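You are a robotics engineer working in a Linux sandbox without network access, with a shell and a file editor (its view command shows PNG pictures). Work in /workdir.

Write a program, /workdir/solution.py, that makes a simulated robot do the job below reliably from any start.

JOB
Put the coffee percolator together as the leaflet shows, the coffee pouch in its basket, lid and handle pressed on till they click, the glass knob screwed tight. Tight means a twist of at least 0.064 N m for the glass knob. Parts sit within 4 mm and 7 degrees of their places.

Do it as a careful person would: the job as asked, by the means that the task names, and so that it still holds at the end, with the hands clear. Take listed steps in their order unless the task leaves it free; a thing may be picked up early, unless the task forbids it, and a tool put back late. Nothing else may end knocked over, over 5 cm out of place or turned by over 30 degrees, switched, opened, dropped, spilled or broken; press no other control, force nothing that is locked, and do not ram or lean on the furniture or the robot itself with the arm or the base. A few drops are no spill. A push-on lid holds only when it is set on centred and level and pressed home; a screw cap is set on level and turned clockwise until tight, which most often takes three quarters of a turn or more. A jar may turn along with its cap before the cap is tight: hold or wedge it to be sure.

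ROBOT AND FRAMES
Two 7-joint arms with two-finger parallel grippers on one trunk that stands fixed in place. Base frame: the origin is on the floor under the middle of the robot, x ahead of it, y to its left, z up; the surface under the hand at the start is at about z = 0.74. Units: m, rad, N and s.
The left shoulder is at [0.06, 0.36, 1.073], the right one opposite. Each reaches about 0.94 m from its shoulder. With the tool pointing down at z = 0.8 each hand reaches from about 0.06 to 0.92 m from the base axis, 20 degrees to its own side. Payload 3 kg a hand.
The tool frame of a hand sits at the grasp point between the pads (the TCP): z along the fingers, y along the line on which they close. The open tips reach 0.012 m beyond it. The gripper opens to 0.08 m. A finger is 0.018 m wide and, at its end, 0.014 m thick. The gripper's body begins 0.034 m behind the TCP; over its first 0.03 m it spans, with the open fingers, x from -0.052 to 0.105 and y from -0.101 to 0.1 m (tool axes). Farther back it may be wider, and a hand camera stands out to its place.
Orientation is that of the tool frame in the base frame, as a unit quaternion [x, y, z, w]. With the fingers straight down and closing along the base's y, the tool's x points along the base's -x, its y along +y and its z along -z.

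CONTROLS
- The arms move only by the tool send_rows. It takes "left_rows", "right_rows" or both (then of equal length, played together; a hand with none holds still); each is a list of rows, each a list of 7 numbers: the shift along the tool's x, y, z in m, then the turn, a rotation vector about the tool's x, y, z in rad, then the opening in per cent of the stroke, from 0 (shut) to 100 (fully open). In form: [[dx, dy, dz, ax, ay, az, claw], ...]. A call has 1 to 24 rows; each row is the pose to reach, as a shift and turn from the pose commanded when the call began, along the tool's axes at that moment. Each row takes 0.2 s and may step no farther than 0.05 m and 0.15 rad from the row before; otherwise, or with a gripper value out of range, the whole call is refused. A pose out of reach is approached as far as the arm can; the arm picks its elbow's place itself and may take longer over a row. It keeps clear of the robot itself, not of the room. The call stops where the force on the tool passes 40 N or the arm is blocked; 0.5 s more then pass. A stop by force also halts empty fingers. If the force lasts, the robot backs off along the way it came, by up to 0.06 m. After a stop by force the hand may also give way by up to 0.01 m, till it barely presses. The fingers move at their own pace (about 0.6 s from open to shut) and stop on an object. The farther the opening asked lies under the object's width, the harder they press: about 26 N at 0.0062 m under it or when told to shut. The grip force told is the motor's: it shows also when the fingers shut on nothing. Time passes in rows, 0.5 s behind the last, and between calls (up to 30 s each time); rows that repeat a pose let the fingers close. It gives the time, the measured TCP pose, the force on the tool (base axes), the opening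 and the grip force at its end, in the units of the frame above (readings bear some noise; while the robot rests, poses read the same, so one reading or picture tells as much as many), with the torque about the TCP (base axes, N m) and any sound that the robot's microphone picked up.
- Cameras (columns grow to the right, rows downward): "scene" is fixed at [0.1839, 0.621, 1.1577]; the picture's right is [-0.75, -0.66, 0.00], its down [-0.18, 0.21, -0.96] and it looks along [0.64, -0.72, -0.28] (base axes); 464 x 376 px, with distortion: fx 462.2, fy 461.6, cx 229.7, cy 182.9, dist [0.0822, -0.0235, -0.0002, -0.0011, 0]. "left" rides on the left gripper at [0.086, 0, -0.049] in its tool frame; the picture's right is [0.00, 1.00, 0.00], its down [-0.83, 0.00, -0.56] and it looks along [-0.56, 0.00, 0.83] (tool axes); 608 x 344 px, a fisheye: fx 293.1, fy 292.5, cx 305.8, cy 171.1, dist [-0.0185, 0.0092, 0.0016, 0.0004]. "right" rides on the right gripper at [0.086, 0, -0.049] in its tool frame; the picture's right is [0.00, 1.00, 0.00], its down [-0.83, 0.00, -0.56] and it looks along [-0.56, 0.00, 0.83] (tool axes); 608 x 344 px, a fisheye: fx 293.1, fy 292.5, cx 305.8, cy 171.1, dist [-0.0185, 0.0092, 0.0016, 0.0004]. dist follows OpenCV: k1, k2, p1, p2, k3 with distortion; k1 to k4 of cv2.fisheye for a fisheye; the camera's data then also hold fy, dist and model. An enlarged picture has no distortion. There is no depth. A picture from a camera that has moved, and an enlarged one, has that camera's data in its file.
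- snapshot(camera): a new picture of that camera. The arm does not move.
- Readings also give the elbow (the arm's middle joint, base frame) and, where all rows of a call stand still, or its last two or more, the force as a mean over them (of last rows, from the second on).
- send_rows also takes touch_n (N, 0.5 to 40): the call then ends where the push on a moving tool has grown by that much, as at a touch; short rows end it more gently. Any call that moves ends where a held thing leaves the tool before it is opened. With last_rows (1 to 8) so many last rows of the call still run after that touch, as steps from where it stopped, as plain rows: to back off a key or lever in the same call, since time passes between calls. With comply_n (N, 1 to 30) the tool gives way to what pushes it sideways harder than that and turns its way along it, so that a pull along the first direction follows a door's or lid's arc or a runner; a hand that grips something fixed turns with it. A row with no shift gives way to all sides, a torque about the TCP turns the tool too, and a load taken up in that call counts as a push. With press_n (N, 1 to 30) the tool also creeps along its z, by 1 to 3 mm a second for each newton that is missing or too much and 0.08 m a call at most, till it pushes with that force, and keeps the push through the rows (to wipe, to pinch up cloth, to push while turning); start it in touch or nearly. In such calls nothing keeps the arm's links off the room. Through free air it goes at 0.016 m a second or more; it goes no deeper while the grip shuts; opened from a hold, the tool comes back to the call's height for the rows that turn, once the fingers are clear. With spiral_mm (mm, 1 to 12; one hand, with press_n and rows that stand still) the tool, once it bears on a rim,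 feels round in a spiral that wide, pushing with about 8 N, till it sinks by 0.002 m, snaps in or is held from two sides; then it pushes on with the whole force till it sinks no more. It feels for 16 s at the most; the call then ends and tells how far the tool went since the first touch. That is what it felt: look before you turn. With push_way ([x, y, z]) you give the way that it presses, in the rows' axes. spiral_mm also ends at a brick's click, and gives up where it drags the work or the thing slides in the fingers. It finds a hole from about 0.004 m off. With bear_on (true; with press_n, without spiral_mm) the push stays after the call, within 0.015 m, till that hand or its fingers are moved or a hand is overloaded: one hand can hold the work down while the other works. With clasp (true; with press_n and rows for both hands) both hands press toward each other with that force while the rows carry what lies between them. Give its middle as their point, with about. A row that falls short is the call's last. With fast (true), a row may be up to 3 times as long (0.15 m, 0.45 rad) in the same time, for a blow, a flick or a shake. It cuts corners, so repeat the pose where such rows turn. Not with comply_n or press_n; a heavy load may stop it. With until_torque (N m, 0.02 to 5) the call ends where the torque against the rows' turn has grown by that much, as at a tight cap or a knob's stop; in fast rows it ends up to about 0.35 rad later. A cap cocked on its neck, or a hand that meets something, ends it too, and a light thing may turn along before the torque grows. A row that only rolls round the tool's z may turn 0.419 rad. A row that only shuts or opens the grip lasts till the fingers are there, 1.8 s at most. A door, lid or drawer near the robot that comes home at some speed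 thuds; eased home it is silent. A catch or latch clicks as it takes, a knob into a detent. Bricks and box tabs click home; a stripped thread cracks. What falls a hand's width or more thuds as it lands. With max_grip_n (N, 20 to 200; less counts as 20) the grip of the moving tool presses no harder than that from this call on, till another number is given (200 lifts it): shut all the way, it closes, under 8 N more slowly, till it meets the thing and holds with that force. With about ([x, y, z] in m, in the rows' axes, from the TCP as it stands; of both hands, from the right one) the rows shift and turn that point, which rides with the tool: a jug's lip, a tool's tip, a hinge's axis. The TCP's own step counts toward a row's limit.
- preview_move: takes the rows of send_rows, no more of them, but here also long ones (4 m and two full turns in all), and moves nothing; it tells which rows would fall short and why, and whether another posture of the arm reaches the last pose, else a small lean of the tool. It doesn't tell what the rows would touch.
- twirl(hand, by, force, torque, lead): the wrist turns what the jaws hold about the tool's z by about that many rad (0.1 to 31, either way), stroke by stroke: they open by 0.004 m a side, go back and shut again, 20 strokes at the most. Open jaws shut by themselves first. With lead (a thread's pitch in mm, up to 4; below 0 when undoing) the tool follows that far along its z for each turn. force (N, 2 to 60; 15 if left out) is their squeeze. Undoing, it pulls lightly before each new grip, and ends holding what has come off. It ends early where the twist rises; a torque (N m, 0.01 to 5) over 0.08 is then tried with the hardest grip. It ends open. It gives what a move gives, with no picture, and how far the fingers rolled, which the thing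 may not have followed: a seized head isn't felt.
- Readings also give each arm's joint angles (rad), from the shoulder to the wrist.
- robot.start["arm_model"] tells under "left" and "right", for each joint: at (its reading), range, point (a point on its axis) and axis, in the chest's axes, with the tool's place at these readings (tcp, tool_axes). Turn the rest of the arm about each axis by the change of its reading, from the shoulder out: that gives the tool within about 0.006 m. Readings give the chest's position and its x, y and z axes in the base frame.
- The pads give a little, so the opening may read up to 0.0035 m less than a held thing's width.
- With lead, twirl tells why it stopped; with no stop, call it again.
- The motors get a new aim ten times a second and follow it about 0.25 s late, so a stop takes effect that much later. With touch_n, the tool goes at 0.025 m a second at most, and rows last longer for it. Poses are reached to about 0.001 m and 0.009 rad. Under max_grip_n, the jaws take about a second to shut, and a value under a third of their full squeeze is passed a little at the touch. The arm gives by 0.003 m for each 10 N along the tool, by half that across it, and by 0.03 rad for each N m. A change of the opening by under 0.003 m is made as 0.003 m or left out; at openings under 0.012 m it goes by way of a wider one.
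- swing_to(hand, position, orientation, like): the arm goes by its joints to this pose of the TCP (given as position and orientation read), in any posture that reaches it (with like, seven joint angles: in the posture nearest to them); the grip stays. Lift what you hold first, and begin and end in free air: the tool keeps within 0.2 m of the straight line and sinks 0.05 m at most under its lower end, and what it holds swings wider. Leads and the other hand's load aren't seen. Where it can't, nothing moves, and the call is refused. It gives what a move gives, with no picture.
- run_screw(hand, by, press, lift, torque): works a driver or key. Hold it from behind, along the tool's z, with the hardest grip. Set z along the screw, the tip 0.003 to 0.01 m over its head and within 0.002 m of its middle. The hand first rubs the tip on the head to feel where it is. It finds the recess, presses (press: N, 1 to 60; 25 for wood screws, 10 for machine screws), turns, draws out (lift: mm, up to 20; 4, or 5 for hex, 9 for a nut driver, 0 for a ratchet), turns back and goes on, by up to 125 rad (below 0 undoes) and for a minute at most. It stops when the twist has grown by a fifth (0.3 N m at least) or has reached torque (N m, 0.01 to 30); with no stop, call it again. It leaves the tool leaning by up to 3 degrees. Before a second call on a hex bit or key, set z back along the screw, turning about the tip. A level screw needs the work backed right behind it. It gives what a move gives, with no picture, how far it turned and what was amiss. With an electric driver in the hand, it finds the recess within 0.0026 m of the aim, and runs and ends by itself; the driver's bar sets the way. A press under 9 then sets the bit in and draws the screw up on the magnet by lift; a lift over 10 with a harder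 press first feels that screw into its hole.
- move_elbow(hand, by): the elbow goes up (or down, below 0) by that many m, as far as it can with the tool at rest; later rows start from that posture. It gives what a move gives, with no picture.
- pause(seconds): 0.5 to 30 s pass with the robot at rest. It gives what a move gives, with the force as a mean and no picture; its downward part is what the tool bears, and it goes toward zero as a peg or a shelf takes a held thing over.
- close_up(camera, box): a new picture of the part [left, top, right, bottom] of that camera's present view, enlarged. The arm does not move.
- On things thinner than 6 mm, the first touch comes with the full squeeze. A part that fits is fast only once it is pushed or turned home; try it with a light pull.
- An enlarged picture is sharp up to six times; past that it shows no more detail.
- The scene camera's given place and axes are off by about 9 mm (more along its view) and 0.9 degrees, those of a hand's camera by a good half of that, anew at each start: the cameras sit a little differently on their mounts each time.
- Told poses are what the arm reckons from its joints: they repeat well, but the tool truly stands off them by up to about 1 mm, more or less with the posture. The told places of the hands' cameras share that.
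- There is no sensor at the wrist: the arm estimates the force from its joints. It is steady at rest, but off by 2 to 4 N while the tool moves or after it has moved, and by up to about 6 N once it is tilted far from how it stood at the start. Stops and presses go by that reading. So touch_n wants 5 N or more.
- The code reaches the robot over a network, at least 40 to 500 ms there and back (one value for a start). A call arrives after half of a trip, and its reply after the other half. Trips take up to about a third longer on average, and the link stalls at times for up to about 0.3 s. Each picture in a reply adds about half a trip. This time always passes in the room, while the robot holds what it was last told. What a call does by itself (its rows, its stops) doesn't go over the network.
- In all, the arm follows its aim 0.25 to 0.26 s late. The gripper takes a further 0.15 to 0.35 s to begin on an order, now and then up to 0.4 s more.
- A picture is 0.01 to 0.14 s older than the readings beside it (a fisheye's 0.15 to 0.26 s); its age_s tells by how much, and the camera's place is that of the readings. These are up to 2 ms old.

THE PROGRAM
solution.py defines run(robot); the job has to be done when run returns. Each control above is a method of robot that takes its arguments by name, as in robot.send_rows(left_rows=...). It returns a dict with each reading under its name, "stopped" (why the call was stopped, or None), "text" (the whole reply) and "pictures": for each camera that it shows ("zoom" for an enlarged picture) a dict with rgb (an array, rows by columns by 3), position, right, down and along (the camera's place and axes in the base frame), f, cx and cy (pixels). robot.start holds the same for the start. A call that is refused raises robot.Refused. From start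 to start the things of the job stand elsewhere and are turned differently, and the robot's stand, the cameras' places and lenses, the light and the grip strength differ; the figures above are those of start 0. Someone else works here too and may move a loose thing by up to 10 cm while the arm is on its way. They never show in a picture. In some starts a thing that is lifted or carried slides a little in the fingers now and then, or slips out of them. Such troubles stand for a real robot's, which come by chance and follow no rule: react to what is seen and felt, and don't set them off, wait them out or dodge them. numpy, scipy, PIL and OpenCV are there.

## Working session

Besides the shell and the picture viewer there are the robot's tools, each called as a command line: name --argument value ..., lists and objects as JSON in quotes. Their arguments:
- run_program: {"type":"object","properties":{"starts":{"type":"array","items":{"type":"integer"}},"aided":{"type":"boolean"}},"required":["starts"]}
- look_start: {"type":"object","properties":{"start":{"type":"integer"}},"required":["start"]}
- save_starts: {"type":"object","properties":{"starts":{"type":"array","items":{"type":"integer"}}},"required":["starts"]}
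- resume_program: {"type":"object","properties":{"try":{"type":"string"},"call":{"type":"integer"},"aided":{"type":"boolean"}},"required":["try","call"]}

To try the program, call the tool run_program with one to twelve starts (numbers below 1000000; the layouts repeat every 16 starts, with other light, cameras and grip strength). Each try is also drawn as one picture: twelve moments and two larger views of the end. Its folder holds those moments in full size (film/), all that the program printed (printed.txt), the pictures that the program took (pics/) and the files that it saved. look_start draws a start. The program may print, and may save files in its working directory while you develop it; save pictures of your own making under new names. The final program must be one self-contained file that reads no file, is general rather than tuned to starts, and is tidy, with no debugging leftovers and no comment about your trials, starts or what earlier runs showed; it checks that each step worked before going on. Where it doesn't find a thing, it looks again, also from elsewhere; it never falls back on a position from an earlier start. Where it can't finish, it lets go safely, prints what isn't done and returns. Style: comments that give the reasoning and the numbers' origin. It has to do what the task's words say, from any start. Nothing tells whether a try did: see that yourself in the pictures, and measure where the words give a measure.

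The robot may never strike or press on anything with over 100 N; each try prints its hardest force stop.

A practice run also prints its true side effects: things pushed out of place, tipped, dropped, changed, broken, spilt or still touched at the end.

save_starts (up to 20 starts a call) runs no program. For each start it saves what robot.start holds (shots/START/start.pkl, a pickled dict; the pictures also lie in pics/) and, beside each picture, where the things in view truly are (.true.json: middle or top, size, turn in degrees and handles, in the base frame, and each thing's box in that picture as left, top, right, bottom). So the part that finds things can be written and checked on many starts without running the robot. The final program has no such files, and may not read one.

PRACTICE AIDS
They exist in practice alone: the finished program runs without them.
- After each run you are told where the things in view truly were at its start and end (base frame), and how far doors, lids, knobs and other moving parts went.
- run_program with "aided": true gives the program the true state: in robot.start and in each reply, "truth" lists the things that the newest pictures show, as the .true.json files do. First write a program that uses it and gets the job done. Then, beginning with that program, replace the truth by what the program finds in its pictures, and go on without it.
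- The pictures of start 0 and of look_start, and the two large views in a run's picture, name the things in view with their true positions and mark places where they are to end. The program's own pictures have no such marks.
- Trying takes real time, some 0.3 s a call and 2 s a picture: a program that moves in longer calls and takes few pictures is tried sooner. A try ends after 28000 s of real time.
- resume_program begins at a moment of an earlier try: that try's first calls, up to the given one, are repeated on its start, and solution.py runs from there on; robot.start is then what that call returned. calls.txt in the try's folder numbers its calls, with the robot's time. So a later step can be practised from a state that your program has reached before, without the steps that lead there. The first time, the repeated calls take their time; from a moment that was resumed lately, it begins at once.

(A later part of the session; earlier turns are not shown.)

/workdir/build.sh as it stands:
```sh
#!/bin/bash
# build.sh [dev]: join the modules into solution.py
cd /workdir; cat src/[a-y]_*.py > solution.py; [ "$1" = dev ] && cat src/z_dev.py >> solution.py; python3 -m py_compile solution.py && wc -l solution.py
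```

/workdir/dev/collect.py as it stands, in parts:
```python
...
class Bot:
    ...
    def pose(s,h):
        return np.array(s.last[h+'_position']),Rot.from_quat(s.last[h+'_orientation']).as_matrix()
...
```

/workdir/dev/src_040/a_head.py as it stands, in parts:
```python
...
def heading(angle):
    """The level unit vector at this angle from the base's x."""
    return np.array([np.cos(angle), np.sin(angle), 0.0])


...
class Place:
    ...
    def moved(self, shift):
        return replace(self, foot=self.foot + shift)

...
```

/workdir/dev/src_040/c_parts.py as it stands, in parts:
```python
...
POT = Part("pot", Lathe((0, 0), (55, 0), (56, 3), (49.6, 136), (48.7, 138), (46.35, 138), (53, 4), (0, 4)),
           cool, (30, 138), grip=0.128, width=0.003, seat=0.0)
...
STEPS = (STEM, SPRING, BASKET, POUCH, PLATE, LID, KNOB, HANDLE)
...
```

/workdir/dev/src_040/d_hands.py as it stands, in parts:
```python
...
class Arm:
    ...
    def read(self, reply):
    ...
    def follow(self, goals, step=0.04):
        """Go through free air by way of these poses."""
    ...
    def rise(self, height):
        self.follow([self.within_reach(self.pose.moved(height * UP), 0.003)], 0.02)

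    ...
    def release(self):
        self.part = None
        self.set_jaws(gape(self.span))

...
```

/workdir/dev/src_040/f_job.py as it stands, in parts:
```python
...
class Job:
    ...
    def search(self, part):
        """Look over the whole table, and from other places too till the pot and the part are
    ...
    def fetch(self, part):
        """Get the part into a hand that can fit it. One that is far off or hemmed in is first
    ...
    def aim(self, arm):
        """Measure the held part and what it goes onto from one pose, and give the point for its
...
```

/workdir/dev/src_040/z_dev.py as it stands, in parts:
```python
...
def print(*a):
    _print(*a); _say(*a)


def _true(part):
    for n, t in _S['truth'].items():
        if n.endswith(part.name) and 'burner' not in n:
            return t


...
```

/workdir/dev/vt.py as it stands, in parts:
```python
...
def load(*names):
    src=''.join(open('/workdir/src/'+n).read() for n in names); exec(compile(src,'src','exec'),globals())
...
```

```bash
cd /workdir && awk -F'[][ ]' '$2>=495 && $2<=560' runs/040_start55/dev.txt | grep -v "settled\|swing" | awk '!/see best/ || / m0.3[4-9]| m0.[4-9]/' | cut -c1-200; python3 - <<'E'
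import pickle,glob,itertools,numpy as np
for d in glob.glob('runs/026_*')+glob.glob('runs/030_*')+glob.glob('runs/040_*'):
    L=pickle.load(open(d+'/log.pkl','rb'))
    for (c,w,n),g in itertools.groupby(L,key=lambda e:(e['call'],e['who'],e['name'])):
        e=max(g,key=lambda e:e['found'][2])
        if n=='handle' and w in('best','find') and e['found'][2]<.6: print(d,c,e['found'],e['truth']['centre'])
E
```

```text
[495 928s]   see screw knob m0.96 at [ 0.7093 -0.013   0.8964] moved [ 0.  -0.  -2.7] lean 0.0 err [ 0.3 -0.  -0.1] tilt 0
[498 932s]   see find_pot lid m0.92 at [ 0.7093 -0.013   0.8715] moved [-0.   0.   0.5] lean 0.0 err [ 0.3 -0.   0.5] tilt 0
[499 932s]   see is_seated knob m0.96 at [ 0.7098 -0.0133  0.8975] moved [ 0.5 -0.3 -0. ] lean 0.0 err [ 0.8 -0.3  1. ] tilt 0
[499 932s] seated knob True {'centre': [0.709, -0.013, 0.913], 'tilt': 0, 'foot_top_z': [0.897, 0.93]}
[504 942s] === FIT handle
[509 952s]   see best handle m0.37 at [ 0.6074 -0.1056  0.7509] moved [ 5.2 -3.5 -1.1] lean 1.5 err [ 30.3 -50.   -0.2] tilt 88
[513 959s]   see best handle m0.36 at [ 0.6053 -0.1015  0.7476] moved [-2.1  4.1 -4.4] lean 5.6 err [ 28.3 -45.6  -0.2] tilt 88
[517 966s]   see best handle m0.34 at [ 0.6075 -0.1053  0.7509] moved [ 2.4 -4.  -1.1] lean 1.4 err [ 30.7 -49.5  -0.2] tilt 88
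[517 966s] Trouble: the handle is not where it was seen.
[537 1005s]   pot yaw -104 -105.0
[537 1005s] survey 4 front 0.532 yaw -104 pot 0.72 (0.710,-0.013) han 1.11 (0.601,-0.096)
[537 1005s] === FIT handle
[543 1025s]   send l {'touch_n': 8} [ 0.5899 -0.0799  0.8256] F [-0.3, 0.2, 1.2] w 0.0558 
[545 1026s]   see best handle m0.86 at [ 0.6235 -0.1316  0.7514] moved [-1.4  1.7 -0.6] lean 0.8 err [-0.6  0.  -0.2] tilt 88
[545 1026s]   see best handle m0.86 at [ 0.6235 -0.1316  0.7514] moved [-5.7 -1.5 -0.6] lean 7.3 err [-0.6  0.  -0.2] tilt 88
[545 1026s]   see best handle m0.86 at [ 0.6235 -0.1316  0.7514] moved [ 3.3  4.3 -0.6] lean 6.5 err [-0.6  0.  -0.2] tilt 88
[545 1026s]   see best handle m0.50 at [ 0.5789 -0.063   0.7556] moved [ 2.7 -4.8  3.6] lean 4.6 err [ 3.4 -6.4 -0.2] tilt 88
[545 1026s]   see best handle m0.40 at [ 0.5758 -0.0584  0.7519] moved [ 4.   3.  -0.1] lean 7.1 err [-0.  -2.1 -0.2] tilt 88
[545 1026s]   see best handle m0.39 at [ 0.5775 -0.0558  0.7514] moved [-3.4 -0.2 -0.5] lean 4.1 err [-0.1 -0.5 -0.2] tilt 88
[549 1033s]   send l {'touch_n': 8} [ 0.5878 -0.0779  0.7564] F [1.0, -1.6, -0.6] w 0.0558 
[550 1034s]   send l {'max_grip_n': 200} [ 0.5879 -0.0778  0.7564] F [1.0, -1.6, -0.6] w 0.0242 
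[550 1034s] picked handle left* tilt18 roll0 yaw-28 cost9.3 hold [-60.6   0.6  24. ]
[553 1039s]   send l {'touch_n': 8} [ 0.5795 -0.0734  0.7563] F [1.4, -0.7, 0.8] w 0.0242 stopped in row 3 (left hand): the force on the tool changed 
[555 1042s] set down at [ 0.5802 -0.0721  0.8054]
runs/030_start45 349 (array([ 0.70954385, -0.37844298,  0.75171612]), array([ 0.9955668 , -0.09086411,  0.02429937]), 0.34037009237914173) [0.752, -0.383, 0.753]
runs/040_start55 509 (array([ 0.60735502, -0.10563872,  0.75086617]), array([ 0.51285094, -0.85738537,  0.04329257]), 0.3671020823042118) [0.6, -0.094, 0.753]
runs/040_start55 513 (array([ 0.60526449, -0.10154384,  0.74764002]), array([ 0.51509893, -0.84932874,  0.11538539]), 0.36445810606226653) [0.6, -0.094, 0.753]
runs/040_start55 517 (array([ 0.60746843, -0.10533369,  0.75092974]), array([ 0.51898701, -0.85375595,  0.04187201]), 0.3413390382331384) [0.6, -0.094, 0.753]
```

```bash
cd /workdir && python3 - <<'E'
import glob,re
for d in sorted(glob.glob('runs/02[16]_*')+glob.glob('runs/030_*')+glob.glob('runs/040_*')):
    L=open(d+'/dev.txt').read().split('\n'); last=None; since=[]
    for l in L:
        m=re.match(r'\[(\d+) (\d+)s\] (.*)',l)
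        if not m: continue
        c,t,s=int(m[1]),int(m[2]),m[3]
        if s.startswith('picked'): last=(c,t,s); since=[]
        elif 'see ' in s: since.append(s.split()[1])
        elif 'left the tool' in s and 'send' in s: pos=re.search(r'\[[^\]]*\]',s)[0]
        elif 'Trouble' in s and ('not in the fingers' in s or 'left the tool' in s) and last:
            print(d[5:],last[2].split()[1],'after %ds %d calls'%(t-last[1],c-last[0]),pos,since)
E
```

```text
021_start4 handle after 4s 1 calls [ 0.5941 -0.39    0.7989] []
021_start4 handle after 3s 1 calls [ 0.5995 -0.3303  0.7937] []
021_start4 handle after 2s 1 calls [ 0.6051 -0.337   0.7786] []
021_start4 handle after 2s 1 calls [ 0.6003 -0.2989  0.7888] []
021_start4 handle after 3s 1 calls [ 0.5975 -0.2453  0.7969] []
021_start4 handle after 5s 1 calls [ 0.5905 -0.1424  0.8165] []
026_start15 lid after 2s 1 calls [ 0.7985 -0.3731  0.7838] []
026_start6 spring after 2s 1 calls [0.7745 0.0985 0.8576] []
026_start6 pouch after 2s 1 calls [0.7367 0.2217 0.8276] []
026_start6 handle after 2s 1 calls [ 0.7457 -0.1675  0.7957] []
026_start8 spring after 6s 1 calls [0.684  0.0174 0.924 ] []
026_start8 basket after 2s 1 calls [0.63   0.1805 0.7875] []
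030_start33 stem after 2s 1 calls [0.5964 0.0248 0.9823] []
030_start41 handle after 12s 2 calls [ 0.6185 -0.2104  0.814 ] []
030_start41 handle after 1s 1 calls [ 0.6585 -0.2661  0.7792] []
030_start43 stem after 1s 1 calls [0.758  0.0239 0.9305] []
030_start43 pouch after 3s 1 calls [0.6633 0.0906 0.8266] []
040_start16 handle after 3s 1 calls [ 0.7546 -0.1407  0.8704] []
040_start18 handle after 14s 3 calls [0.5795 0.1031 0.9982] []
040_start22 lid after 2s 1 calls [ 0.728  -0.2103  0.8318] []
040_start42 handle after 3s 1 calls [ 0.751  -0.295   0.7987] []
040_start44 basket after 2s 1 calls [0.7555 0.126  0.8558] []
040_start46 lid after 2s 1 calls [ 0.8005 -0.2686  0.7848] []
040_start46 handle after 2s 1 calls [ 0.7544 -0.3769  0.7831] []
```

```bash
cd /workdir && cat > /tmp/s6.py <<'E'
def drop(part,off=0.0):
    job.search(part); arm=job.fetch(part); job.aim(arm)
    if off: arm.follow([arm.pose.moved(off*heading(arm.pose.yaw))])
    arm.release(); arm.rise(.06); p.pause(seconds=2); p.snapshot(camera='scene'); im=p.snapshot(camera=arm.name)['pictures'][arm.name]['rgb']; cv2.imwrite('drop_%s.png'%part.name,im[...,::-1])
    t=_true(part); print('DROPPED',part.name,np.round(np.array(t['centre'])-table.places[POT].foot,3),t['tilt'])
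E
grep -E "seated .* True" runs/040_start38/dev.txt | cut -c1-40; grep -n "=== FIT stem" -B3 runs/040_start38/dev.txt | cut -c1-100
cp /tmp/s6.py /tmp/s7.py; echo 'drop([q for q in STEPS if q not in table.fitted][0])' >> /tmp/s7.py
```

```text
[119 266s] seated stem True {'centre': [
[150 329s] seated spring True {'centre':
[181 387s] seated basket True {'centre':
[213 443s] seated pouch True {'centre': 
[245 500s] seated plate True {'centre': 
[277 561s] seated lid True {'centre': [0
[386 774s] seated knob True {'centre': [
[449 921s] seated handle True {'centre':
12-[88 202s]   pot yaw 84 85.0
13-[88 202s] survey 4 front 0.530 yaw 84 pot 0.83 (0.672,0.032) lid 1.41 (0.743,-0.271) bas 0.99 (0.
14-[92 215s]   swing right [-0.087, -0.45, -0.091, 2.559, -0.044, 1.035, -0.148] 
15:[92 215s] === FIT stem
```

```bash
cd /workdir && cat /tmp/s6.py > /tmp/s7.py; cat >> /tmp/s7.py <<'E'
k=int(np.searchsorted([230,300,360,420,470,530,600],p.start['clock'])); table.fitted[:]=STEPS[:k]
drop(STEPS[k])
E
python3 dev/mkres.py 040_start38 100 /tmp/s7.py; for c in 88 119 150 181 213 245 277; do sed -n ${c}p runs/040_start38/calls.txt; done
```

```text
1855 solution.py
dict_keys(['left', 'right']) []
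88 202.2 s close_up
119 267.4 s close_up
150 330.1 s close_up
181 387.8 s close_up
213 443.9 s close_up
245 500.6 s close_up
277 561.7 s close_up
```

resume_program --try "040_start38" --call 88 --aided true

```text
start 38: the program ran to its end; ended at 205 s after 4 calls; force stops 0; side effects: none; picture: runs/041_start38/film.png
truly, at the start (base frame, m): percolator pot middle [0.671, 0.03, 0.809], turned 85.0 degrees; pump stem middle [0.792, -0.066, 0.811], turned -2.0 degrees; basket spring middle [0.775, 0.097, 0.749], turned 19.0 degrees; coffee basket middle [0.646, 0.275, 0.76], turned 10.0 degrees; coffee pouch middle [0.762, 0.289, 0.753], turned 131.0 degrees; spreader plate middle [0.669, -0.404, 0.748], turned -159.0 degrees; percolator lid middle [0.743, -0.27, 0.756], turned -96.0 degrees; glass knob middle [0.699, -0.148, 0.756], turned -117.0 degrees; wooden handle middle [0.863, -0.189, 0.753], turned -135.0 degrees
truly, at the end (base frame, m): percolator pot middle [0.671, 0.03, 0.809], turned 85.0 degrees; pump stem middle [0.792, -0.066, 0.811], turned -2.0 degrees; basket spring middle [0.775, 0.097, 0.749], turned 19.0 degrees; coffee basket middle [0.646, 0.275, 0.76], turned 10.0 degrees; coffee pouch middle [0.762, 0.289, 0.753], turned 131.0 degrees; spreader plate middle [0.669, -0.404, 0.748], turned -159.0 degrees; percolator lid middle [0.743, -0.27, 0.756], turned -96.0 degrees; glass knob middle [0.699, -0.148, 0.756], turned -117.0 degrees; wooden handle middle [0.863, -0.189, 0.753], turned -135.0 degrees; burner grate middle [0.735, 0.728, 0.965], turned 0.0 degrees; burner cap middle [0.734, 0.728, 0.954], turned 0.0 degrees; cider spice tin middle [0.85, -0.62, 0.749], turned -90.0 degrees
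              ~~~~~~~~~^^^^^^^^^^^
  File "solution.py", line 717, in send
    reply = self.robot.send_rows(**{self.name + "_rows": np.array(rows).tolist()}, **options)
  File "solution.py", line 1734, in call
    r = getattr(self._r, name)(**kw)
           ~~~~~~~~~~~~^^
Refused: 100.125 is not a number from 0 to 100
```

resume_program --try "040_start38" --call 150 --aided true

```text
start 38: the program ran to its end; ended at 408 s after 37 calls; force stops 0; side effects: none; picture: runs/042_start38/film.png
truly, at the start (base frame, m): percolator pot middle [0.671, 0.03, 0.809], turned 85.0 degrees; pump stem middle [0.792, -0.066, 0.811], turned -2.0 degrees; basket spring middle [0.775, 0.097, 0.749], turned 19.0 degrees; coffee basket middle [0.646, 0.275, 0.76], turned 10.0 degrees; coffee pouch middle [0.762, 0.289, 0.753], turned 131.0 degrees; spreader plate middle [0.669, -0.404, 0.748], turned -159.0 degrees; percolator lid middle [0.743, -0.27, 0.756], turned -96.0 degrees; glass knob middle [0.699, -0.148, 0.756], turned -117.0 degrees; wooden handle middle [0.863, -0.189, 0.753], turned -135.0 degrees
truly, at the end (base frame, m): percolator pot middle [0.671, 0.03, 0.809], turned 85.0 degrees; pump stem middle [0.671, 0.031, 0.815], turned -67.0 degrees; basket spring middle [0.671, 0.031, 0.815], turned -171.0 degrees; coffee basket middle [0.682, 0.073, 0.899], turned 108.0 degrees; coffee pouch middle [0.762, 0.289, 0.753], turned 131.0 degrees; spreader plate middle [0.669, -0.404, 0.748], turned -159.0 degrees; percolator lid middle [0.743, -0.27, 0.756], turned -96.0 degrees; glass knob middle [0.699, -0.148, 0.756], turned -117.0 degrees; wooden handle middle [0.863, -0.189, 0.753], turned -135.0 degrees; leaflet middle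 [1.042, -0.137, 0.873], turned -95.0 degrees
DROPPED basket [0.01  0.041 0.159] 10
```

resume_program --try "040_start38" --call 181 --aided true

```text
start 38: the program ran to its end; ended at 467 s after 38 calls; force stops 0; side effects: perc coffee is still touched; picture: runs/043_start38/film.png
truly, at the start (base frame, m): percolator pot middle [0.671, 0.03, 0.809], turned 85.0 degrees; pump stem middle [0.792, -0.066, 0.811], turned -2.0 degrees; basket spring middle [0.775, 0.097, 0.749], turned 19.0 degrees; coffee basket middle [0.646, 0.275, 0.76], turned 10.0 degrees; coffee pouch middle [0.762, 0.289, 0.753], turned 131.0 degrees; spreader plate middle [0.669, -0.404, 0.748], turned -159.0 degrees; percolator lid middle [0.743, -0.27, 0.756], turned -96.0 degrees; glass knob middle [0.699, -0.148, 0.756], turned -117.0 degrees; wooden handle middle [0.863, -0.189, 0.753], turned -135.0 degrees
truly, at the end (base frame, m): percolator pot middle [0.671, 0.03, 0.809], turned 85.0 degrees; pump stem middle [0.671, 0.031, 0.815], turned -67.0 degrees; coffee basket middle [0.672, 0.031, 0.844], turned 97.0 degrees; coffee pouch middle [0.681, 0.076, 0.926], turned -151.0 degrees; spreader plate middle [0.669, -0.404, 0.748], turned -159.0 degrees; percolator lid middle [0.743, -0.27, 0.756], turned -96.0 degrees; glass knob middle [0.699, -0.148, 0.756], turned -117.0 degrees; wooden handle middle [0.863, -0.189, 0.753], turned -135.0 degrees; leaflet middle [1.042, -0.137, 0.873], turned -95.0 degrees
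  File "<string>", line 7, in <module>
  File "<string>", line 2, in drop
  File "solution.py", line 1468, in aim
    self.go(arm, arm.upright(at_height(table.places[POT].foot, top + 0.027) + 0.035 * heading(yaw), yaw))
    ~~~~~~~^^^^^^^^^^^^^^^^^^^^^^^^^^^^^^^^^^^^^^^^^^^^^^^^^^^^^^^^^^^^^^^^^^^^^^^^^^^^^^^^^^^^^^^^^^^^^^
  File "solution.py", line 1194, in go
    arm.follow(self.table.route(arm, goal))
    ~~~~~~~~~~^^^^^^^^^^^^^^^^^^^^^^^^^^^^^
  File "solution.py", line 735, in follow
    raise Mishap(f"the {self.name} arm fell short")
<run_path>.Mishap: the left arm fell short
```

resume_program --try "040_start38" --call 213 --aided true

```text
start 38: the program ran to its end; ended at 517 s after 36 calls; force stops 0; side effects: none; picture: runs/044_start38/film.png
truly, at the start (base frame, m): percolator pot middle [0.671, 0.03, 0.809], turned 85.0 degrees; pump stem middle [0.792, -0.066, 0.811], turned -2.0 degrees; basket spring middle [0.775, 0.097, 0.749], turned 19.0 degrees; coffee basket middle [0.646, 0.275, 0.76], turned 10.0 degrees; coffee pouch middle [0.762, 0.289, 0.753], turned 131.0 degrees; spreader plate middle [0.669, -0.404, 0.748], turned -159.0 degrees; percolator lid middle [0.743, -0.27, 0.756], turned -96.0 degrees; glass knob middle [0.699, -0.148, 0.756], turned -117.0 degrees; wooden handle middle [0.863, -0.189, 0.753], turned -135.0 degrees
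truly, at the end (base frame, m): percolator pot middle [0.671, 0.03, 0.809], turned 85.0 degrees; pump stem middle [0.671, 0.031, 0.815], turned -67.0 degrees; coffee basket middle [0.672, 0.031, 0.844], turned 97.0 degrees; coffee pouch middle [0.673, 0.033, 0.84], turned -145.0 degrees; spreader plate middle [0.683, -0.003, 0.888], turned 132.0 degrees; percolator lid middle [0.743, -0.27, 0.756], turned -96.0 degrees; glass knob middle [0.699, -0.148, 0.756], turned -117.0 degrees; wooden handle middle [0.863, -0.189, 0.753], turned -135.0 degrees; leaflet middle [1.042, -0.137, 0.873], turned -95.0 degrees; burner grate middle [0.735, 0.728, 0.965], turned 0.0 degrees; burner cap middle [0.734, 0.728, 0.954], turned 0.0 degrees
truly, parts that move: red gift box left inner wall turns from 90 (shut) to 0 (open) degrees: -0 at the start, -0 to -0 on the way, -0 at the end; red gift box left wall top turns from 90 (shut) to 0 (open) degrees: -0 at the start, -0 to -0 on the way, -0 at the end; red gift box left outer wall turns from 90 (shut) to 0 (open) degrees: -0 at the start, -0 to -0 on the way, -0 at the end; red gift box left front ear turns from 90 (shut) to 0 (open) degrees: -0 at the start, -0 to -0 on the way, -0 at the end; red gift box left back ear turns from 90 (shut) to 0 (open) degrees: 0 at the start, 0 to 0 on the way, 0 at the end
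DROPPED plate [ 0.012 -0.035  0.148] 10
```

resume_program --try "040_start38" --call 245 --aided true

```text
start 38: the program ran to its end; ended at 579 s after 38 calls; force stops 0; side effects: perc lid is still touched; picture: runs/045_start38/film.png
truly, at the start (base frame, m): percolator pot middle [0.671, 0.03, 0.809], turned 85.0 degrees; pump stem middle [0.792, -0.066, 0.811], turned -2.0 degrees; basket spring middle [0.775, 0.097, 0.749], turned 19.0 degrees; coffee basket middle [0.646, 0.275, 0.76], turned 10.0 degrees; coffee pouch middle [0.762, 0.289, 0.753], turned 131.0 degrees; spreader plate middle [0.669, -0.404, 0.748], turned -159.0 degrees; percolator lid middle [0.743, -0.27, 0.756], turned -96.0 degrees; glass knob middle [0.699, -0.148, 0.756], turned -117.0 degrees; wooden handle middle [0.863, -0.189, 0.753], turned -135.0 degrees
truly, at the end (base frame, m): percolator pot middle [0.671, 0.03, 0.809], turned 85.0 degrees; pump stem middle [0.671, 0.031, 0.815], turned -67.0 degrees; spreader plate middle [0.671, 0.031, 0.872], turned 132.0 degrees; percolator lid middle [0.685, -0.026, 0.93], turned -170.0 degrees; glass knob middle [0.699, -0.148, 0.756], turned -117.0 degrees; wooden handle middle [0.863, -0.189, 0.753], turned -135.0 degrees; leaflet middle [1.042, -0.137, 0.873], turned -95.0 degrees; burner grate middle [0.735, 0.728, 0.965], turned 0.0 degrees; burner cap middle [0.734, 0.728, 0.954], turned 0.0 degrees
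truly, parts that move: red gift box left inner wall turns from 90 (shut) to 0 (open) degrees: -0 at the start, -0 to -0 on the way, -0 at the end; red gift box left wall top turns from 90 (shut) to 0 (open) degrees: -0 at the start, -0 to -0 on the way, -0 at the end; red gift box left outer wall turns from 90 (shut) to 0 (open) degrees: -0 at the start, -0 to -0 on the way, -0 at the end; red gift box left front ear turns from 90 (shut) to 0 (open) degrees: -0 at the start, -0 to -0 on the way, -0 at the end; red gift box left back ear turns from 90 (shut) to 0 (open) degrees: 0 at the start, 0 to 0 on the way, 0 at the end
  File "<string>", line 7, in <module>
  File "<string>", line 2, in drop
  File "solution.py", line 1468, in aim
    self.go(arm, arm.upright(at_height(table.places[POT].foot, top + 0.027) + 0.035 * heading(yaw), yaw))
    ~~~~~~~^^^^^^^^^^^^^^^^^^^^^^^^^^^^^^^^^^^^^^^^^^^^^^^^^^^^^^^^^^^^^^^^^^^^^^^^^^^^^^^^^^^^^^^^^^^^^^
  File "solution.py", line 1194, in go
    arm.follow(self.table.route(arm, goal))
    ~~~~~~~~~~^^^^^^^^^^^^^^^^^^^^^^^^^^^^^
  File "solution.py", line 735, in follow
    raise Mishap(f"the {self.name} arm fell short")
<run_path>.Mishap: the right arm fell short
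```

resume_program --try "040_start38" --call 277 --aided true

```text
start 38: the program ran to its end; ended at 644 s after 39 calls; force stops 0; side effects: none; picture: runs/046_start38/film.png
truly, at the start (base frame, m): percolator pot middle [0.671, 0.03, 0.809], turned 85.0 degrees; pump stem middle [0.792, -0.066, 0.811], turned -2.0 degrees; basket spring middle [0.775, 0.097, 0.749], turned 19.0 degrees; coffee basket middle [0.646, 0.275, 0.76], turned 10.0 degrees; coffee pouch middle [0.762, 0.289, 0.753], turned 131.0 degrees; spreader plate middle [0.669, -0.404, 0.748], turned -159.0 degrees; percolator lid middle [0.743, -0.27, 0.756], turned -96.0 degrees; glass knob middle [0.699, -0.148, 0.756], turned -117.0 degrees; wooden handle middle [0.863, -0.189, 0.753], turned -135.0 degrees
truly, at the end (base frame, m): percolator pot middle [0.671, 0.03, 0.809], turned 84.0 degrees; pump stem middle [0.671, 0.031, 0.815], turned -67.0 degrees; spreader plate middle [0.671, 0.031, 0.872], turned 132.0 degrees; percolator lid middle [0.671, 0.032, 0.887], turned -180.0 degrees; glass knob middle [0.537, -0.147, 0.756], turned -94.0 degrees; wooden handle middle [0.863, -0.189, 0.753], turned -135.0 degrees; burner grate middle [0.735, 0.728, 0.965], turned 0.0 degrees; burner cap middle [0.734, 0.728, 0.954], turned 0.0 degrees
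DROPPED knob [-0.134 -0.179  0.016] 180
```

```bash
cd /workdir && grep -E "swing|picked" runs/043_start38/dev.txt runs/045_start38/dev.txt | cut -c1-150; grep -E "picked (pouch|lid)" runs/040_start38/dev.txt; python3 - <<'E'
import pickle,cv2,numpy as np
S=pickle.load(open('/workdir/shots/0/start.pkl','rb'))
for h in('left','right'): print(h,np.round(S['arm_model'][h]['range'],2).tolist())
ims=[cv2.imread(f'/workdir/runs/{r}_start38/drop_{n}.png') for r,n in(('042','basket'),('044','plate'))]
cv2.imwrite('/tmp/a.png',np.hstack(ims))
E
```

```text
runs/043_start38/dev.txt:[12 413s]   swing left [0.143, -0.475, -0.3, 2.559, -0.162, 1.044, -0.045] 
runs/043_start38/dev.txt:[20 435s]   swing right [-0.079, -0.45, -0.094, 2.559, -0.045, 1.037, -0.14] 
runs/043_start38/dev.txt:[28 453s] picked pouch left tilt0 roll0 yaw-6 cost0.0 hold [ 0.2 -0.6 16.8]
runs/045_start38/dev.txt:[6 513s]   swing right [0.38, -0.531, -0.524, 2.559, -0.295, 1.065, 0.066] 
runs/045_start38/dev.txt:[15 534s]   swing left [0.021, -0.459, -0.19, 2.56, -0.093, 1.031, -0.098] 
runs/045_start38/dev.txt:[28 565s] picked lid right tilt0 roll0 yaw7 cost0.0 hold [ 0.4 -0.2 34. ]
[194 418s] picked pouch left tilt0 roll0 yaw-6 cost0.0 hold [ 0.1 -0.  17.4]
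[258 530s] picked lid right tilt0 roll0 yaw7 cost0.0 hold [ 0.1  0.1 34.2]
left [[-2.86, 2.86], [-1.73, 1.73], [-2.86, 2.86], [0.1, 3.04], [-2.86, 2.86], [-0.58, 3.12], [-3.65, 2.08]]
right [[-2.86, 2.86], [-1.73, 1.73], [-2.86, 2.86], [0.1, 3.04], [-2.86, 2.86], [-0.58, 3.12], [-3.65, 2.08]]
```

View /tmp/a.png

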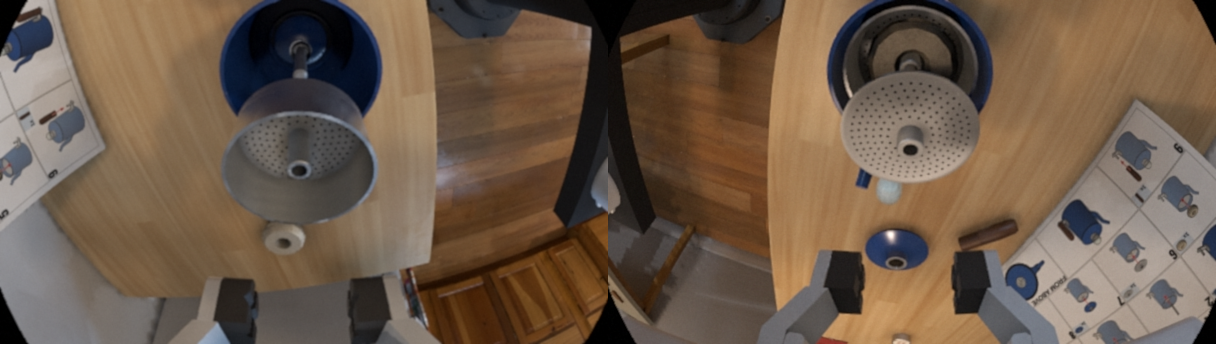

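```bash
cd /workdir && ls && wc -l src/*.py && cat src/a_head.py src/b_vision.py
```

```text
__pycache__
build.sh
dev
last.sh
mont.py
ortho.py
pics
rect.py
rep.sh
runs
see.py
sheet.py
shots
solution.py
src
start0
  105 src/a_head.py
  281 src/b_vision.py
  159 src/c_parts.py
  276 src/d_hands.py
  329 src/e_table.py
  561 src/f_job.py
  144 src/z_dev.py
 1855 total
"""Put the coffee percolator together.

The leaflet's order is: stem into the well of the pot, then spring, basket, pouch and spreader
plate down the stem, lid pressed on, knob screwed into the lid, handle pressed onto its pin.

Every part is round, so each is described by its cross-section and found by laying the edges of
that shape over the pictures of the hand cameras. Each part is measured three times: on the
table to grip it, in the fingers to aim it, and in its place to check it.

Units are m, rad and N in the base frame, except where a table says mm.
"""
from copy import copy
from dataclasses import dataclass, replace
from functools import cached_property, lru_cache
from itertools import product

import cv2
import numpy as np
from scipy.optimize import least_squares
from scipy.spatial.transform import Rotation

MM = 0.001
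TABLE = 0.74  # height of the table top, from the task
UP = np.array([0.0, 0.0, 1.0])
SKIN = 5 * MM  # spacing of the points that stand for a surface when room is checked


def unit(v):
    return v / (np.linalg.norm(v, axis=-1, keepdims=True) + 1e-12)


def turn(vector):
    """The matrix of a rotation vector."""
    return Rotation.from_rotvec(vector).as_matrix()


def heading(angle):
    """The level unit vector at this angle from the base's x."""
    return np.array([np.cos(angle), np.sin(angle), 0.0])


def sloping(angle, slope):
    return np.cos(slope) * heading(angle) + np.sin(slope) * UP


def bearing(v):
    return float(np.arctan2(v[1], v[0]))


def wrap(angle):
    return (angle + np.pi) % (2 * np.pi) - np.pi


def gap(a, b):
    """The level distance between points."""
    return np.linalg.norm(np.asarray(a)[..., :2] - np.asarray(b)[..., :2], axis=-1)


def at_height(point, z):
    return np.array([point[0], point[1], z])


def square_to(axis):
    """Two unit vectors that make a right-handed frame with the axis."""
    first = unit(np.cross(np.eye(3)[np.argmin(np.abs(axis))], axis))
    return first, np.cross(axis, first)


def ring(radius, height, count):
    return np.array([radius * heading(2 * np.pi * k / count) + height * UP for k in range(count)])


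def grid(spans, step):
    """Shifts in steps over a box with these half sizes."""
    lines = [np.arange(-round(span / step), round(span / step) + 1) * step for span in spans]
    return np.stack(np.meshgrid(*lines, indexing="ij"), axis=-1).reshape(-1, len(spans))


# The part of the table's plane that the hands can reach, in steps of 3 mm.
TABLE_SPOTS = np.array([0.74, -0.12, TABLE]) + grid((0.24, 0.58, 0), 3 * MM)


@dataclass(frozen=True)
class Place:
    """Where a round part is: the middle of its foot, the way its axis points, and how well
    that matched the picture (0 to 1)."""
    foot: np.ndarray
    axis: np.ndarray
    match: float = 0.0

    def frame(self):
        return np.column_stack([*square_to(self.axis), self.axis])

    def along(self, distance):
        return self.foot + distance * self.axis

    def moved(self, shift):
        return replace(self, foot=self.foot + shift)

    def turned(self, spin, about):
        return replace(self, foot=about + turn(spin * UP) @ (self.foot - about), axis=turn(spin * UP) @ self.axis)

    def lies(self):
        return self.axis[2] < 0.7


# ---------------------------------------------------------------------------------- shapes


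class Lathe:
    """A solid of revolution, given by its cross-section: (radius, height) in mm, out along the
    bottom, up the outside, in over the top and down the bore. Flutes, coils or folds take the
    true edges up to rough mm from it."""

    CELL = 0.25 * MM

    def __init__(self, *section, rough=0.3):
        self.section, self.rough = np.array(section, float) * MM, rough * MM
        self.radius, self.height = self.section.max(axis=0)
        solid = np.zeros((int(self.height / self.CELL) + 5, int(self.radius / self.CELL) + 5), np.uint8)
        cv2.fillPoly(solid, [np.round(self.section / self.CELL + [0, 2]).astype(np.int32)], 1)
        # Shaved by a cell, so that a point on the surface doesn't hide itself.
        self.solid = cv2.erode(solid, np.ones((3, 3), np.uint8)) > 0
        self.sides = np.roll(self.section, -1, axis=0) - self.section
        self.normals = unit(self.sides[:, ::-1] * [1, -1])
        outline = np.vstack([np.linspace(corner, corner + side, int(np.linalg.norm(side) / SKIN) + 1, endpoint=False)
                             for corner, side in zip(self.section, self.sides)])
        self.skin = np.vstack([ring(r, z, int(2 * np.pi * r / SKIN) + 1) for r, z in outline])

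    def hides(self, place, points, eye):
        """Which of the points this solid hides from the eye."""
        frame = place.frame()
        start = (points - place.foot) @ frame
        way = unit(eye - points) @ frame
        # Each ray is followed through the ball round the solid.
        ball = np.hypot(self.radius, self.height / 2)
        entry = np.maximum(0.7 * MM, ((self.height / 2 * UP - start) * way).sum(axis=1) - ball)
        steps = entry[:, None] + np.arange(0, 2 * ball, 0.8 * MM)
        x, y, z = (start[:, k, None] + way[:, k, None] * steps for k in range(3))
        rows = np.clip(z / self.CELL + 2.5, 0, self.solid.shape[0] - 1).astype(int)
        columns = np.minimum(np.hypot(x, y) / self.CELL + 0.5, self.solid.shape[1] - 1).astype(int)
        return self.solid[rows, columns].any(axis=1)

    def surface(self, place):
        return place.foot + self.skin @ place.frame().T

    def screen(self, place):
        return lambda points, eye: self.hides(place, points, eye)

    def edges(self, place, eye, spacing):
        """Points on the edges that show from the eye, and the edges' directions there."""
        frame = place.frame()
        ex, ey, ez = (eye - place.foot) @ frame
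        out, toward = np.hypot(ex, ey) + 1e-9, np.arctan2(ey, ex)
        points, ways = [], []
        for k, (r, z) in enumerate(self.section):
            before, after = self.normals[k - 1], self.normals[k]
            if r > 0 and before[0] * after[1] > before[1] * after[0]:
                # A corner that stands out of the section is a circle. A sharp one always shows
                # as an edge, a blunt one only where the surface turns away from the eye.
                count = max(12, int(2 * np.pi * r / spacing))
                angle = toward + (np.arange(count) + 0.5) * 2 * np.pi / count
                sight = np.column_stack([out * np.cos(angle - toward) - r, np.full(count, ez - z)])
                first, second = sight @ before > 0, sight @ after > 0
                angle = angle[(first | second) if before @ after < 0.6 else (first != second)]
                points.append(np.column_stack([r * np.cos(angle), r * np.sin(angle), 0 * angle + z]))
                ways.append(np.column_stack([-np.sin(angle), np.cos(angle), 0 * angle]))
            if after[0] > 0.05:
                # An outward side is a cone, whose outline is two straight lines.
                cosine = (r - after[1] * (ez - z) / after[0]) / out
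                count = int(np.linalg.norm(self.sides[k]) / spacing + 0.5)
                if abs(cosine) < 1 and count:
                    line = self.section[k] + (np.arange(count)[:, None] + 0.5) / count * self.sides[k]
                    for angle in toward + np.array([-1, 1]) * np.arccos(cosine):
                        plane = np.array([heading(angle), UP])
                        points.append(line @ plane)
                        ways.append(np.tile(unit(self.sides[k]) @ plane, (count, 1)))
        points, ways = place.foot + np.vstack(points) @ frame.T, np.vstack(ways) @ frame.T
        shown = ~self.hides(place, points, eye)
        return points[shown], ways[shown]


# -------------------------------------------------------------------------------- pictures


def sample(image, pixels):
    """The image's values at these pixels; zero outside it."""
    shape = pixels.shape[:-1]
    flat = np.clip(pixels.reshape(-1, 2), -9, 9999).astype(np.float32)
    # OpenCV's remap takes fewer than 32768 points a row.
    padded = np.vstack([flat, np.zeros((-len(flat) % 256 + 256, 2), np.float32)]).reshape(-1, 256, 2)
    values = cv2.remap(image, padded, None, cv2.INTER_LINEAR)
    return values.reshape(-1, *image.shape[2:])[:len(flat)].reshape(shape + image.shape[2:])


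def disc(radius):
    return cv2.getStructuringElement(cv2.MORPH_ELLIPSE, (2 * round(radius) + 1,) * 2)


class View:
    """An enlarged picture, which is a plain pinhole's, the place of its camera, and the screen
    that its own hand makes. A screen tells which of some points it hides from an eye."""

    # A step in the logarithm of the light of this much a pixel counts as half an edge. The
    # wood's grain and the soft shadows stay well under it.
    EDGE = 0.03

    def __init__(self, picture, mount, hand):
        self.picture, self.hand, self.focal = picture, hand, picture["f"]
        self.centre = np.array([picture["cx"], picture["cy"]])
        self.remount(mount)
        # With logarithms, an edge counts as much in the dark pot as in the sun.
        self.light = np.log(cv2.GaussianBlur(picture["rgb"].astype(np.float32), (0, 0), 0.8) + 10)
        dx, dy = (cv2.Sobel(self.light, -1, k, 1 - k, scale=1 / 8) for k in (1, 0))
        self.slopes = np.dstack([(dx * dx).mean(2), (dx * dy).mean(2), (dy * dy).mean(2)])
        self.fields = {}

    def remount(self, mount):
        """Correct the camera's told place by a shift and a turn along its own axes."""
        told = np.array([self.picture[k] for k in ("right", "down", "along")])
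        self.eye = self.picture["position"] + mount[:3] @ told
        self.axes = turn(mount[3:]).T @ told

    def pixels(self, points):
        local = (points - self.eye) @ self.axes.T
        return self.centre + self.focal * local[..., :2] / np.maximum(local[..., 2:], 1e-3)

    def pixel_size(self, point):
        return max((point - self.eye) @ self.axes[2], 0.03) / self.focal

    def shows(self, points):
        pixels = self.pixels(points)
        inside = ((pixels > 2) & (pixels < np.array(self.light.shape[1::-1]) - 3)).all(axis=-1)
        return inside & ~self.hand(points, self.eye)

    @cached_property
    def colours(self):
        """Each pixel's brightness, warmth (red over blue) and redness (red over green), as
        logarithms less the table's. That takes out the light and the camera's colour cast.
        Brightness is taken against the pixels round about, which takes out the shadows too."""
        red, green, blue = cv2.split(self.light)
        light = (red + green + blue) / 3
        around = cv2.medianBlur((light * 40).astype(np.uint8), 91) / np.float32(40)
        table = self.pixels(TABLE_SPOTS[self.shows(TABLE_SPOTS)])
        return [plane - np.median(sample(plane, table)) for plane in (light - around, red - blue, red - green)]

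    def silhouette(self, skin):
        """A mask of the pixels that a thing with this skin covers."""
        mask = np.zeros(self.light.shape[:2], np.float32)
        x, y = np.round(self.pixels(skin)).astype(int).T
        inside = (x >= 0) & (y >= 0) & (x < mask.shape[1]) & (y < mask.shape[0])
        mask[y[inside], x[inside]] = 1
        return cv2.erode(cv2.dilate(mask, disc(12)), disc(10))

    def across(self, points, ways):
        """In the picture, the unit normals of edges that run these ways."""
        run = unit(self.pixels(points + MM * ways) - self.pixels(points))
        return run[:, ::-1] * [1, -1]

    def field(self, blur):
        """Each pixel's edge as a vector at twice its angle and at most 1 long, smeared over
        about blur pixels. Along a line it adds up; on dots and noise it cancels."""
        blur = max(1, round(blur))
        if blur not in self.fields:
            xx, xy, yy = cv2.split(self.slopes)
            field = np.dstack([xx - yy, 2 * xy]) / (xx + yy + self.EDGE ** 2)[..., None]
            field = cv2.GaussianBlur(field, (0, 0), blur) * np.hypot(1, blur / 1.5)
            self.fields[blur] = field / np.maximum(1, np.linalg.norm(field, axis=2, keepdims=True))
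        return self.fields[blur]

    def support(self, points, ways, shifts, step):
        """For each shift of these edges, how well the picture bears them out (0 to 1)."""
        nx, ny = self.across(points, ways).T
        field = self.field(0.5 * step / self.pixel_size(points.mean(axis=0)))
        found = sample(field, self.pixels(points + shifts[:, None]))
        return (found[..., 0] * (nx * nx - ny * ny) + found[..., 1] * 2 * nx * ny).mean(axis=1)

    def nearest_edges(self, points, ways, reach):
        """For each point, the best edge of its direction within reach pixels: where it is, its
        normal, and its strength (0 for none)."""
        pixels, normals = self.pixels(points), self.across(points, ways)
        offsets = np.arange(-np.ceil(reach) - 1, np.ceil(reach) + 1.5)
        xx, xy, yy = np.moveaxis(sample(self.slopes, pixels[:, None] + offsets[:, None] * normals[:, None]), 2, 0)
        nx, ny = normals[:, :1], normals[:, 1:]
        energy = np.maximum(xx * nx * nx + 2 * xy * nx * ny + yy * ny * ny, 0)
        strength = energy / (energy + self.EDGE ** 2) * (energy > 0.8 * (xx + yy))
        left, middle, right = (np.sqrt(energy[:, k:len(offsets) - 2 + k]) for k in range(3))
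        peak = (middle >= left) & (middle > right)
        offsets = offsets[1:-1] + peak * 0.5 * (right - left) / np.where(peak, 2 * middle - left - right, 1)
        strength = strength[:, 1:-1] * peak
        pick = np.arange(len(points)), np.argmax(strength * np.exp(-(offsets / reach) ** 2), axis=1)
        return pixels + offsets[pick][:, None] * normals, normals, strength[pick]


def visible_edges(view, shape, place, spacing, screens):
    points, ways = shape.edges(place, view.eye, spacing)
    shown = view.shows(points)
    for screen in screens:
        shown &= ~screen(points, view.eye)
    return points[shown], ways[shown]


def fit(views, shape, place, slack, lean=0.0, screens=(), reach=2 * MM):
    """Move the shape from a place that is right within about reach till its edges lie on those
    in the views. slack (x, y, z) and lean tell how far it can truly be off in each way; zero
    holds it. The result's match is the share of its edges that were found."""
    slack = np.array([*slack, lean, lean]) + 1e-9
    first, sideways = place, np.array(square_to(place.axis))
    middle = first.along(shape.height / 2)

    def moved(change):
        spin = turn(change[3:] @ sideways)
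        return lambda points: middle + change[:3] + (points - middle) @ spin.T

    change, match = np.zeros(5), 0.0
    for share in (1, 0.7, 0.5, 0.3, 0.15, 0, 0):
        rows, misses, hits = [np.diag(1 / slack)], [-change / slack], []
        for view in views:
            size = view.pixel_size(middle)
            points, ways = visible_edges(view, shape, place, 5 * size, screens)
            if len(points) < 12:
                continue
            span = max(1.8, max(share * reach, 1.5 * shape.rough) / size)
            found, normals, strength = view.nearest_edges(points, ways, span)
            miss = ((found - view.pixels(points)) * normals).sum(axis=1)
            # Neighbouring points share their errors, so each counts as good to 2 pixels only.
            weight = np.sqrt(strength / (1 + (miss / (0.4 * span)) ** 2)) / 2
            slopes = [((view.pixels(moved(nudge)(points)) - view.pixels(points)) * normals).sum(axis=1) / 1e-5
                      for nudge in 1e-5 * np.eye(5)]
            rows.append(np.column_stack(slopes) * weight[:, None])
            misses.append(miss * weight)
            hits.append(np.sqrt(strength) * (np.abs(miss) < max(1.0, shape.rough / size)))
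        if not hits:
            return replace(first, match=0.0)
        change = change + slack * np.linalg.lstsq(np.vstack(rows) * slack, np.concatenate(misses), rcond=None)[0]
        place = Place(moved(change)(first.foot), turn(change[3:] @ sideways) @ first.axis)
        match = float(np.concatenate(hits).mean())
    return replace(place, match=match)


def locate(views, shape, place, spans, lean=0.0, screens=()):
    """Find the shape within spans (x, y, z) of the place: try a grid of shifts, a finer one
    round each of the best few, and fit from there. Several are followed up because the two
    edges of a thin wall are easily taken for each other."""
    spacing = (shape.radius + shape.height) / 20
    edges = [(view, *visible_edges(view, shape, place, spacing, screens)) for view in views]

    def scores(shifts, step):
        return sum((view.support(points, ways, shifts, step) for view, points, ways in edges if len(points)),
                   np.zeros(len(shifts)))

    step = max(1.2 * MM, max(spans) / 10)
    coarse = grid(spans, step)
    fine = grid(np.minimum(spans, step), step / 3)
    remaining, results = scores(coarse, step), []
    while len(results) < 4 and remaining.max() > -1:
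        shift = coarse[np.argmax(remaining)]
        remaining[np.linalg.norm(coarse - shift, axis=1) < 1.9 * step] = -1
        shift = shift + fine[np.argmax(scores(shift + fine, step / 3))]
        results.append(fit(views, shape, place.moved(shift), spans, lean, screens,
                           reach=step / 2 + lean * (shape.radius + shape.height / 2)))
    return max(results, key=lambda result: result.match)


def calibrate(views, shape, place, screens):
    """The camera's error on its mount, and the place of a shape that it saw from all sides: only
    with the right mount do the views agree on that place. Also gives how far they still differ."""
    mount, spans = np.zeros(6), (0.015, 0.015, 0.01)
    top = shape.height * UP
    for _ in range(3):
        seen = []
        for view in views:
            view.remount(mount)
            found = locate([view], shape, place, spans, screens=screens)
            seen.append(view.axes @ (found.foot + top - view.eye))

        def misses(guess):
            for view in views:
                view.remount(guess[:6])
            apart = [view.eye + point @ view.axes - top - at_height(guess[6:], TABLE) for view, point in zip(views, seen)]
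            # A view is good to about 0.3 mm; the task puts the mount's error at 5 mm and 0.009 rad.
            return np.concatenate([np.ravel(apart) / (0.3 * MM), guess[:3] / (5 * MM), guess[3:6] / 0.009])

        best = least_squares(misses, [*mount, *place.foot[:2]], x_scale=MM, loss="soft_l1")
        mount, place, spans = best.x[:6], Place(at_height(best.x[6:], TABLE), UP), (3 * MM,) * 3
    return mount, place, np.abs(best.fun[:-6]).max() * 0.3 * MM
```

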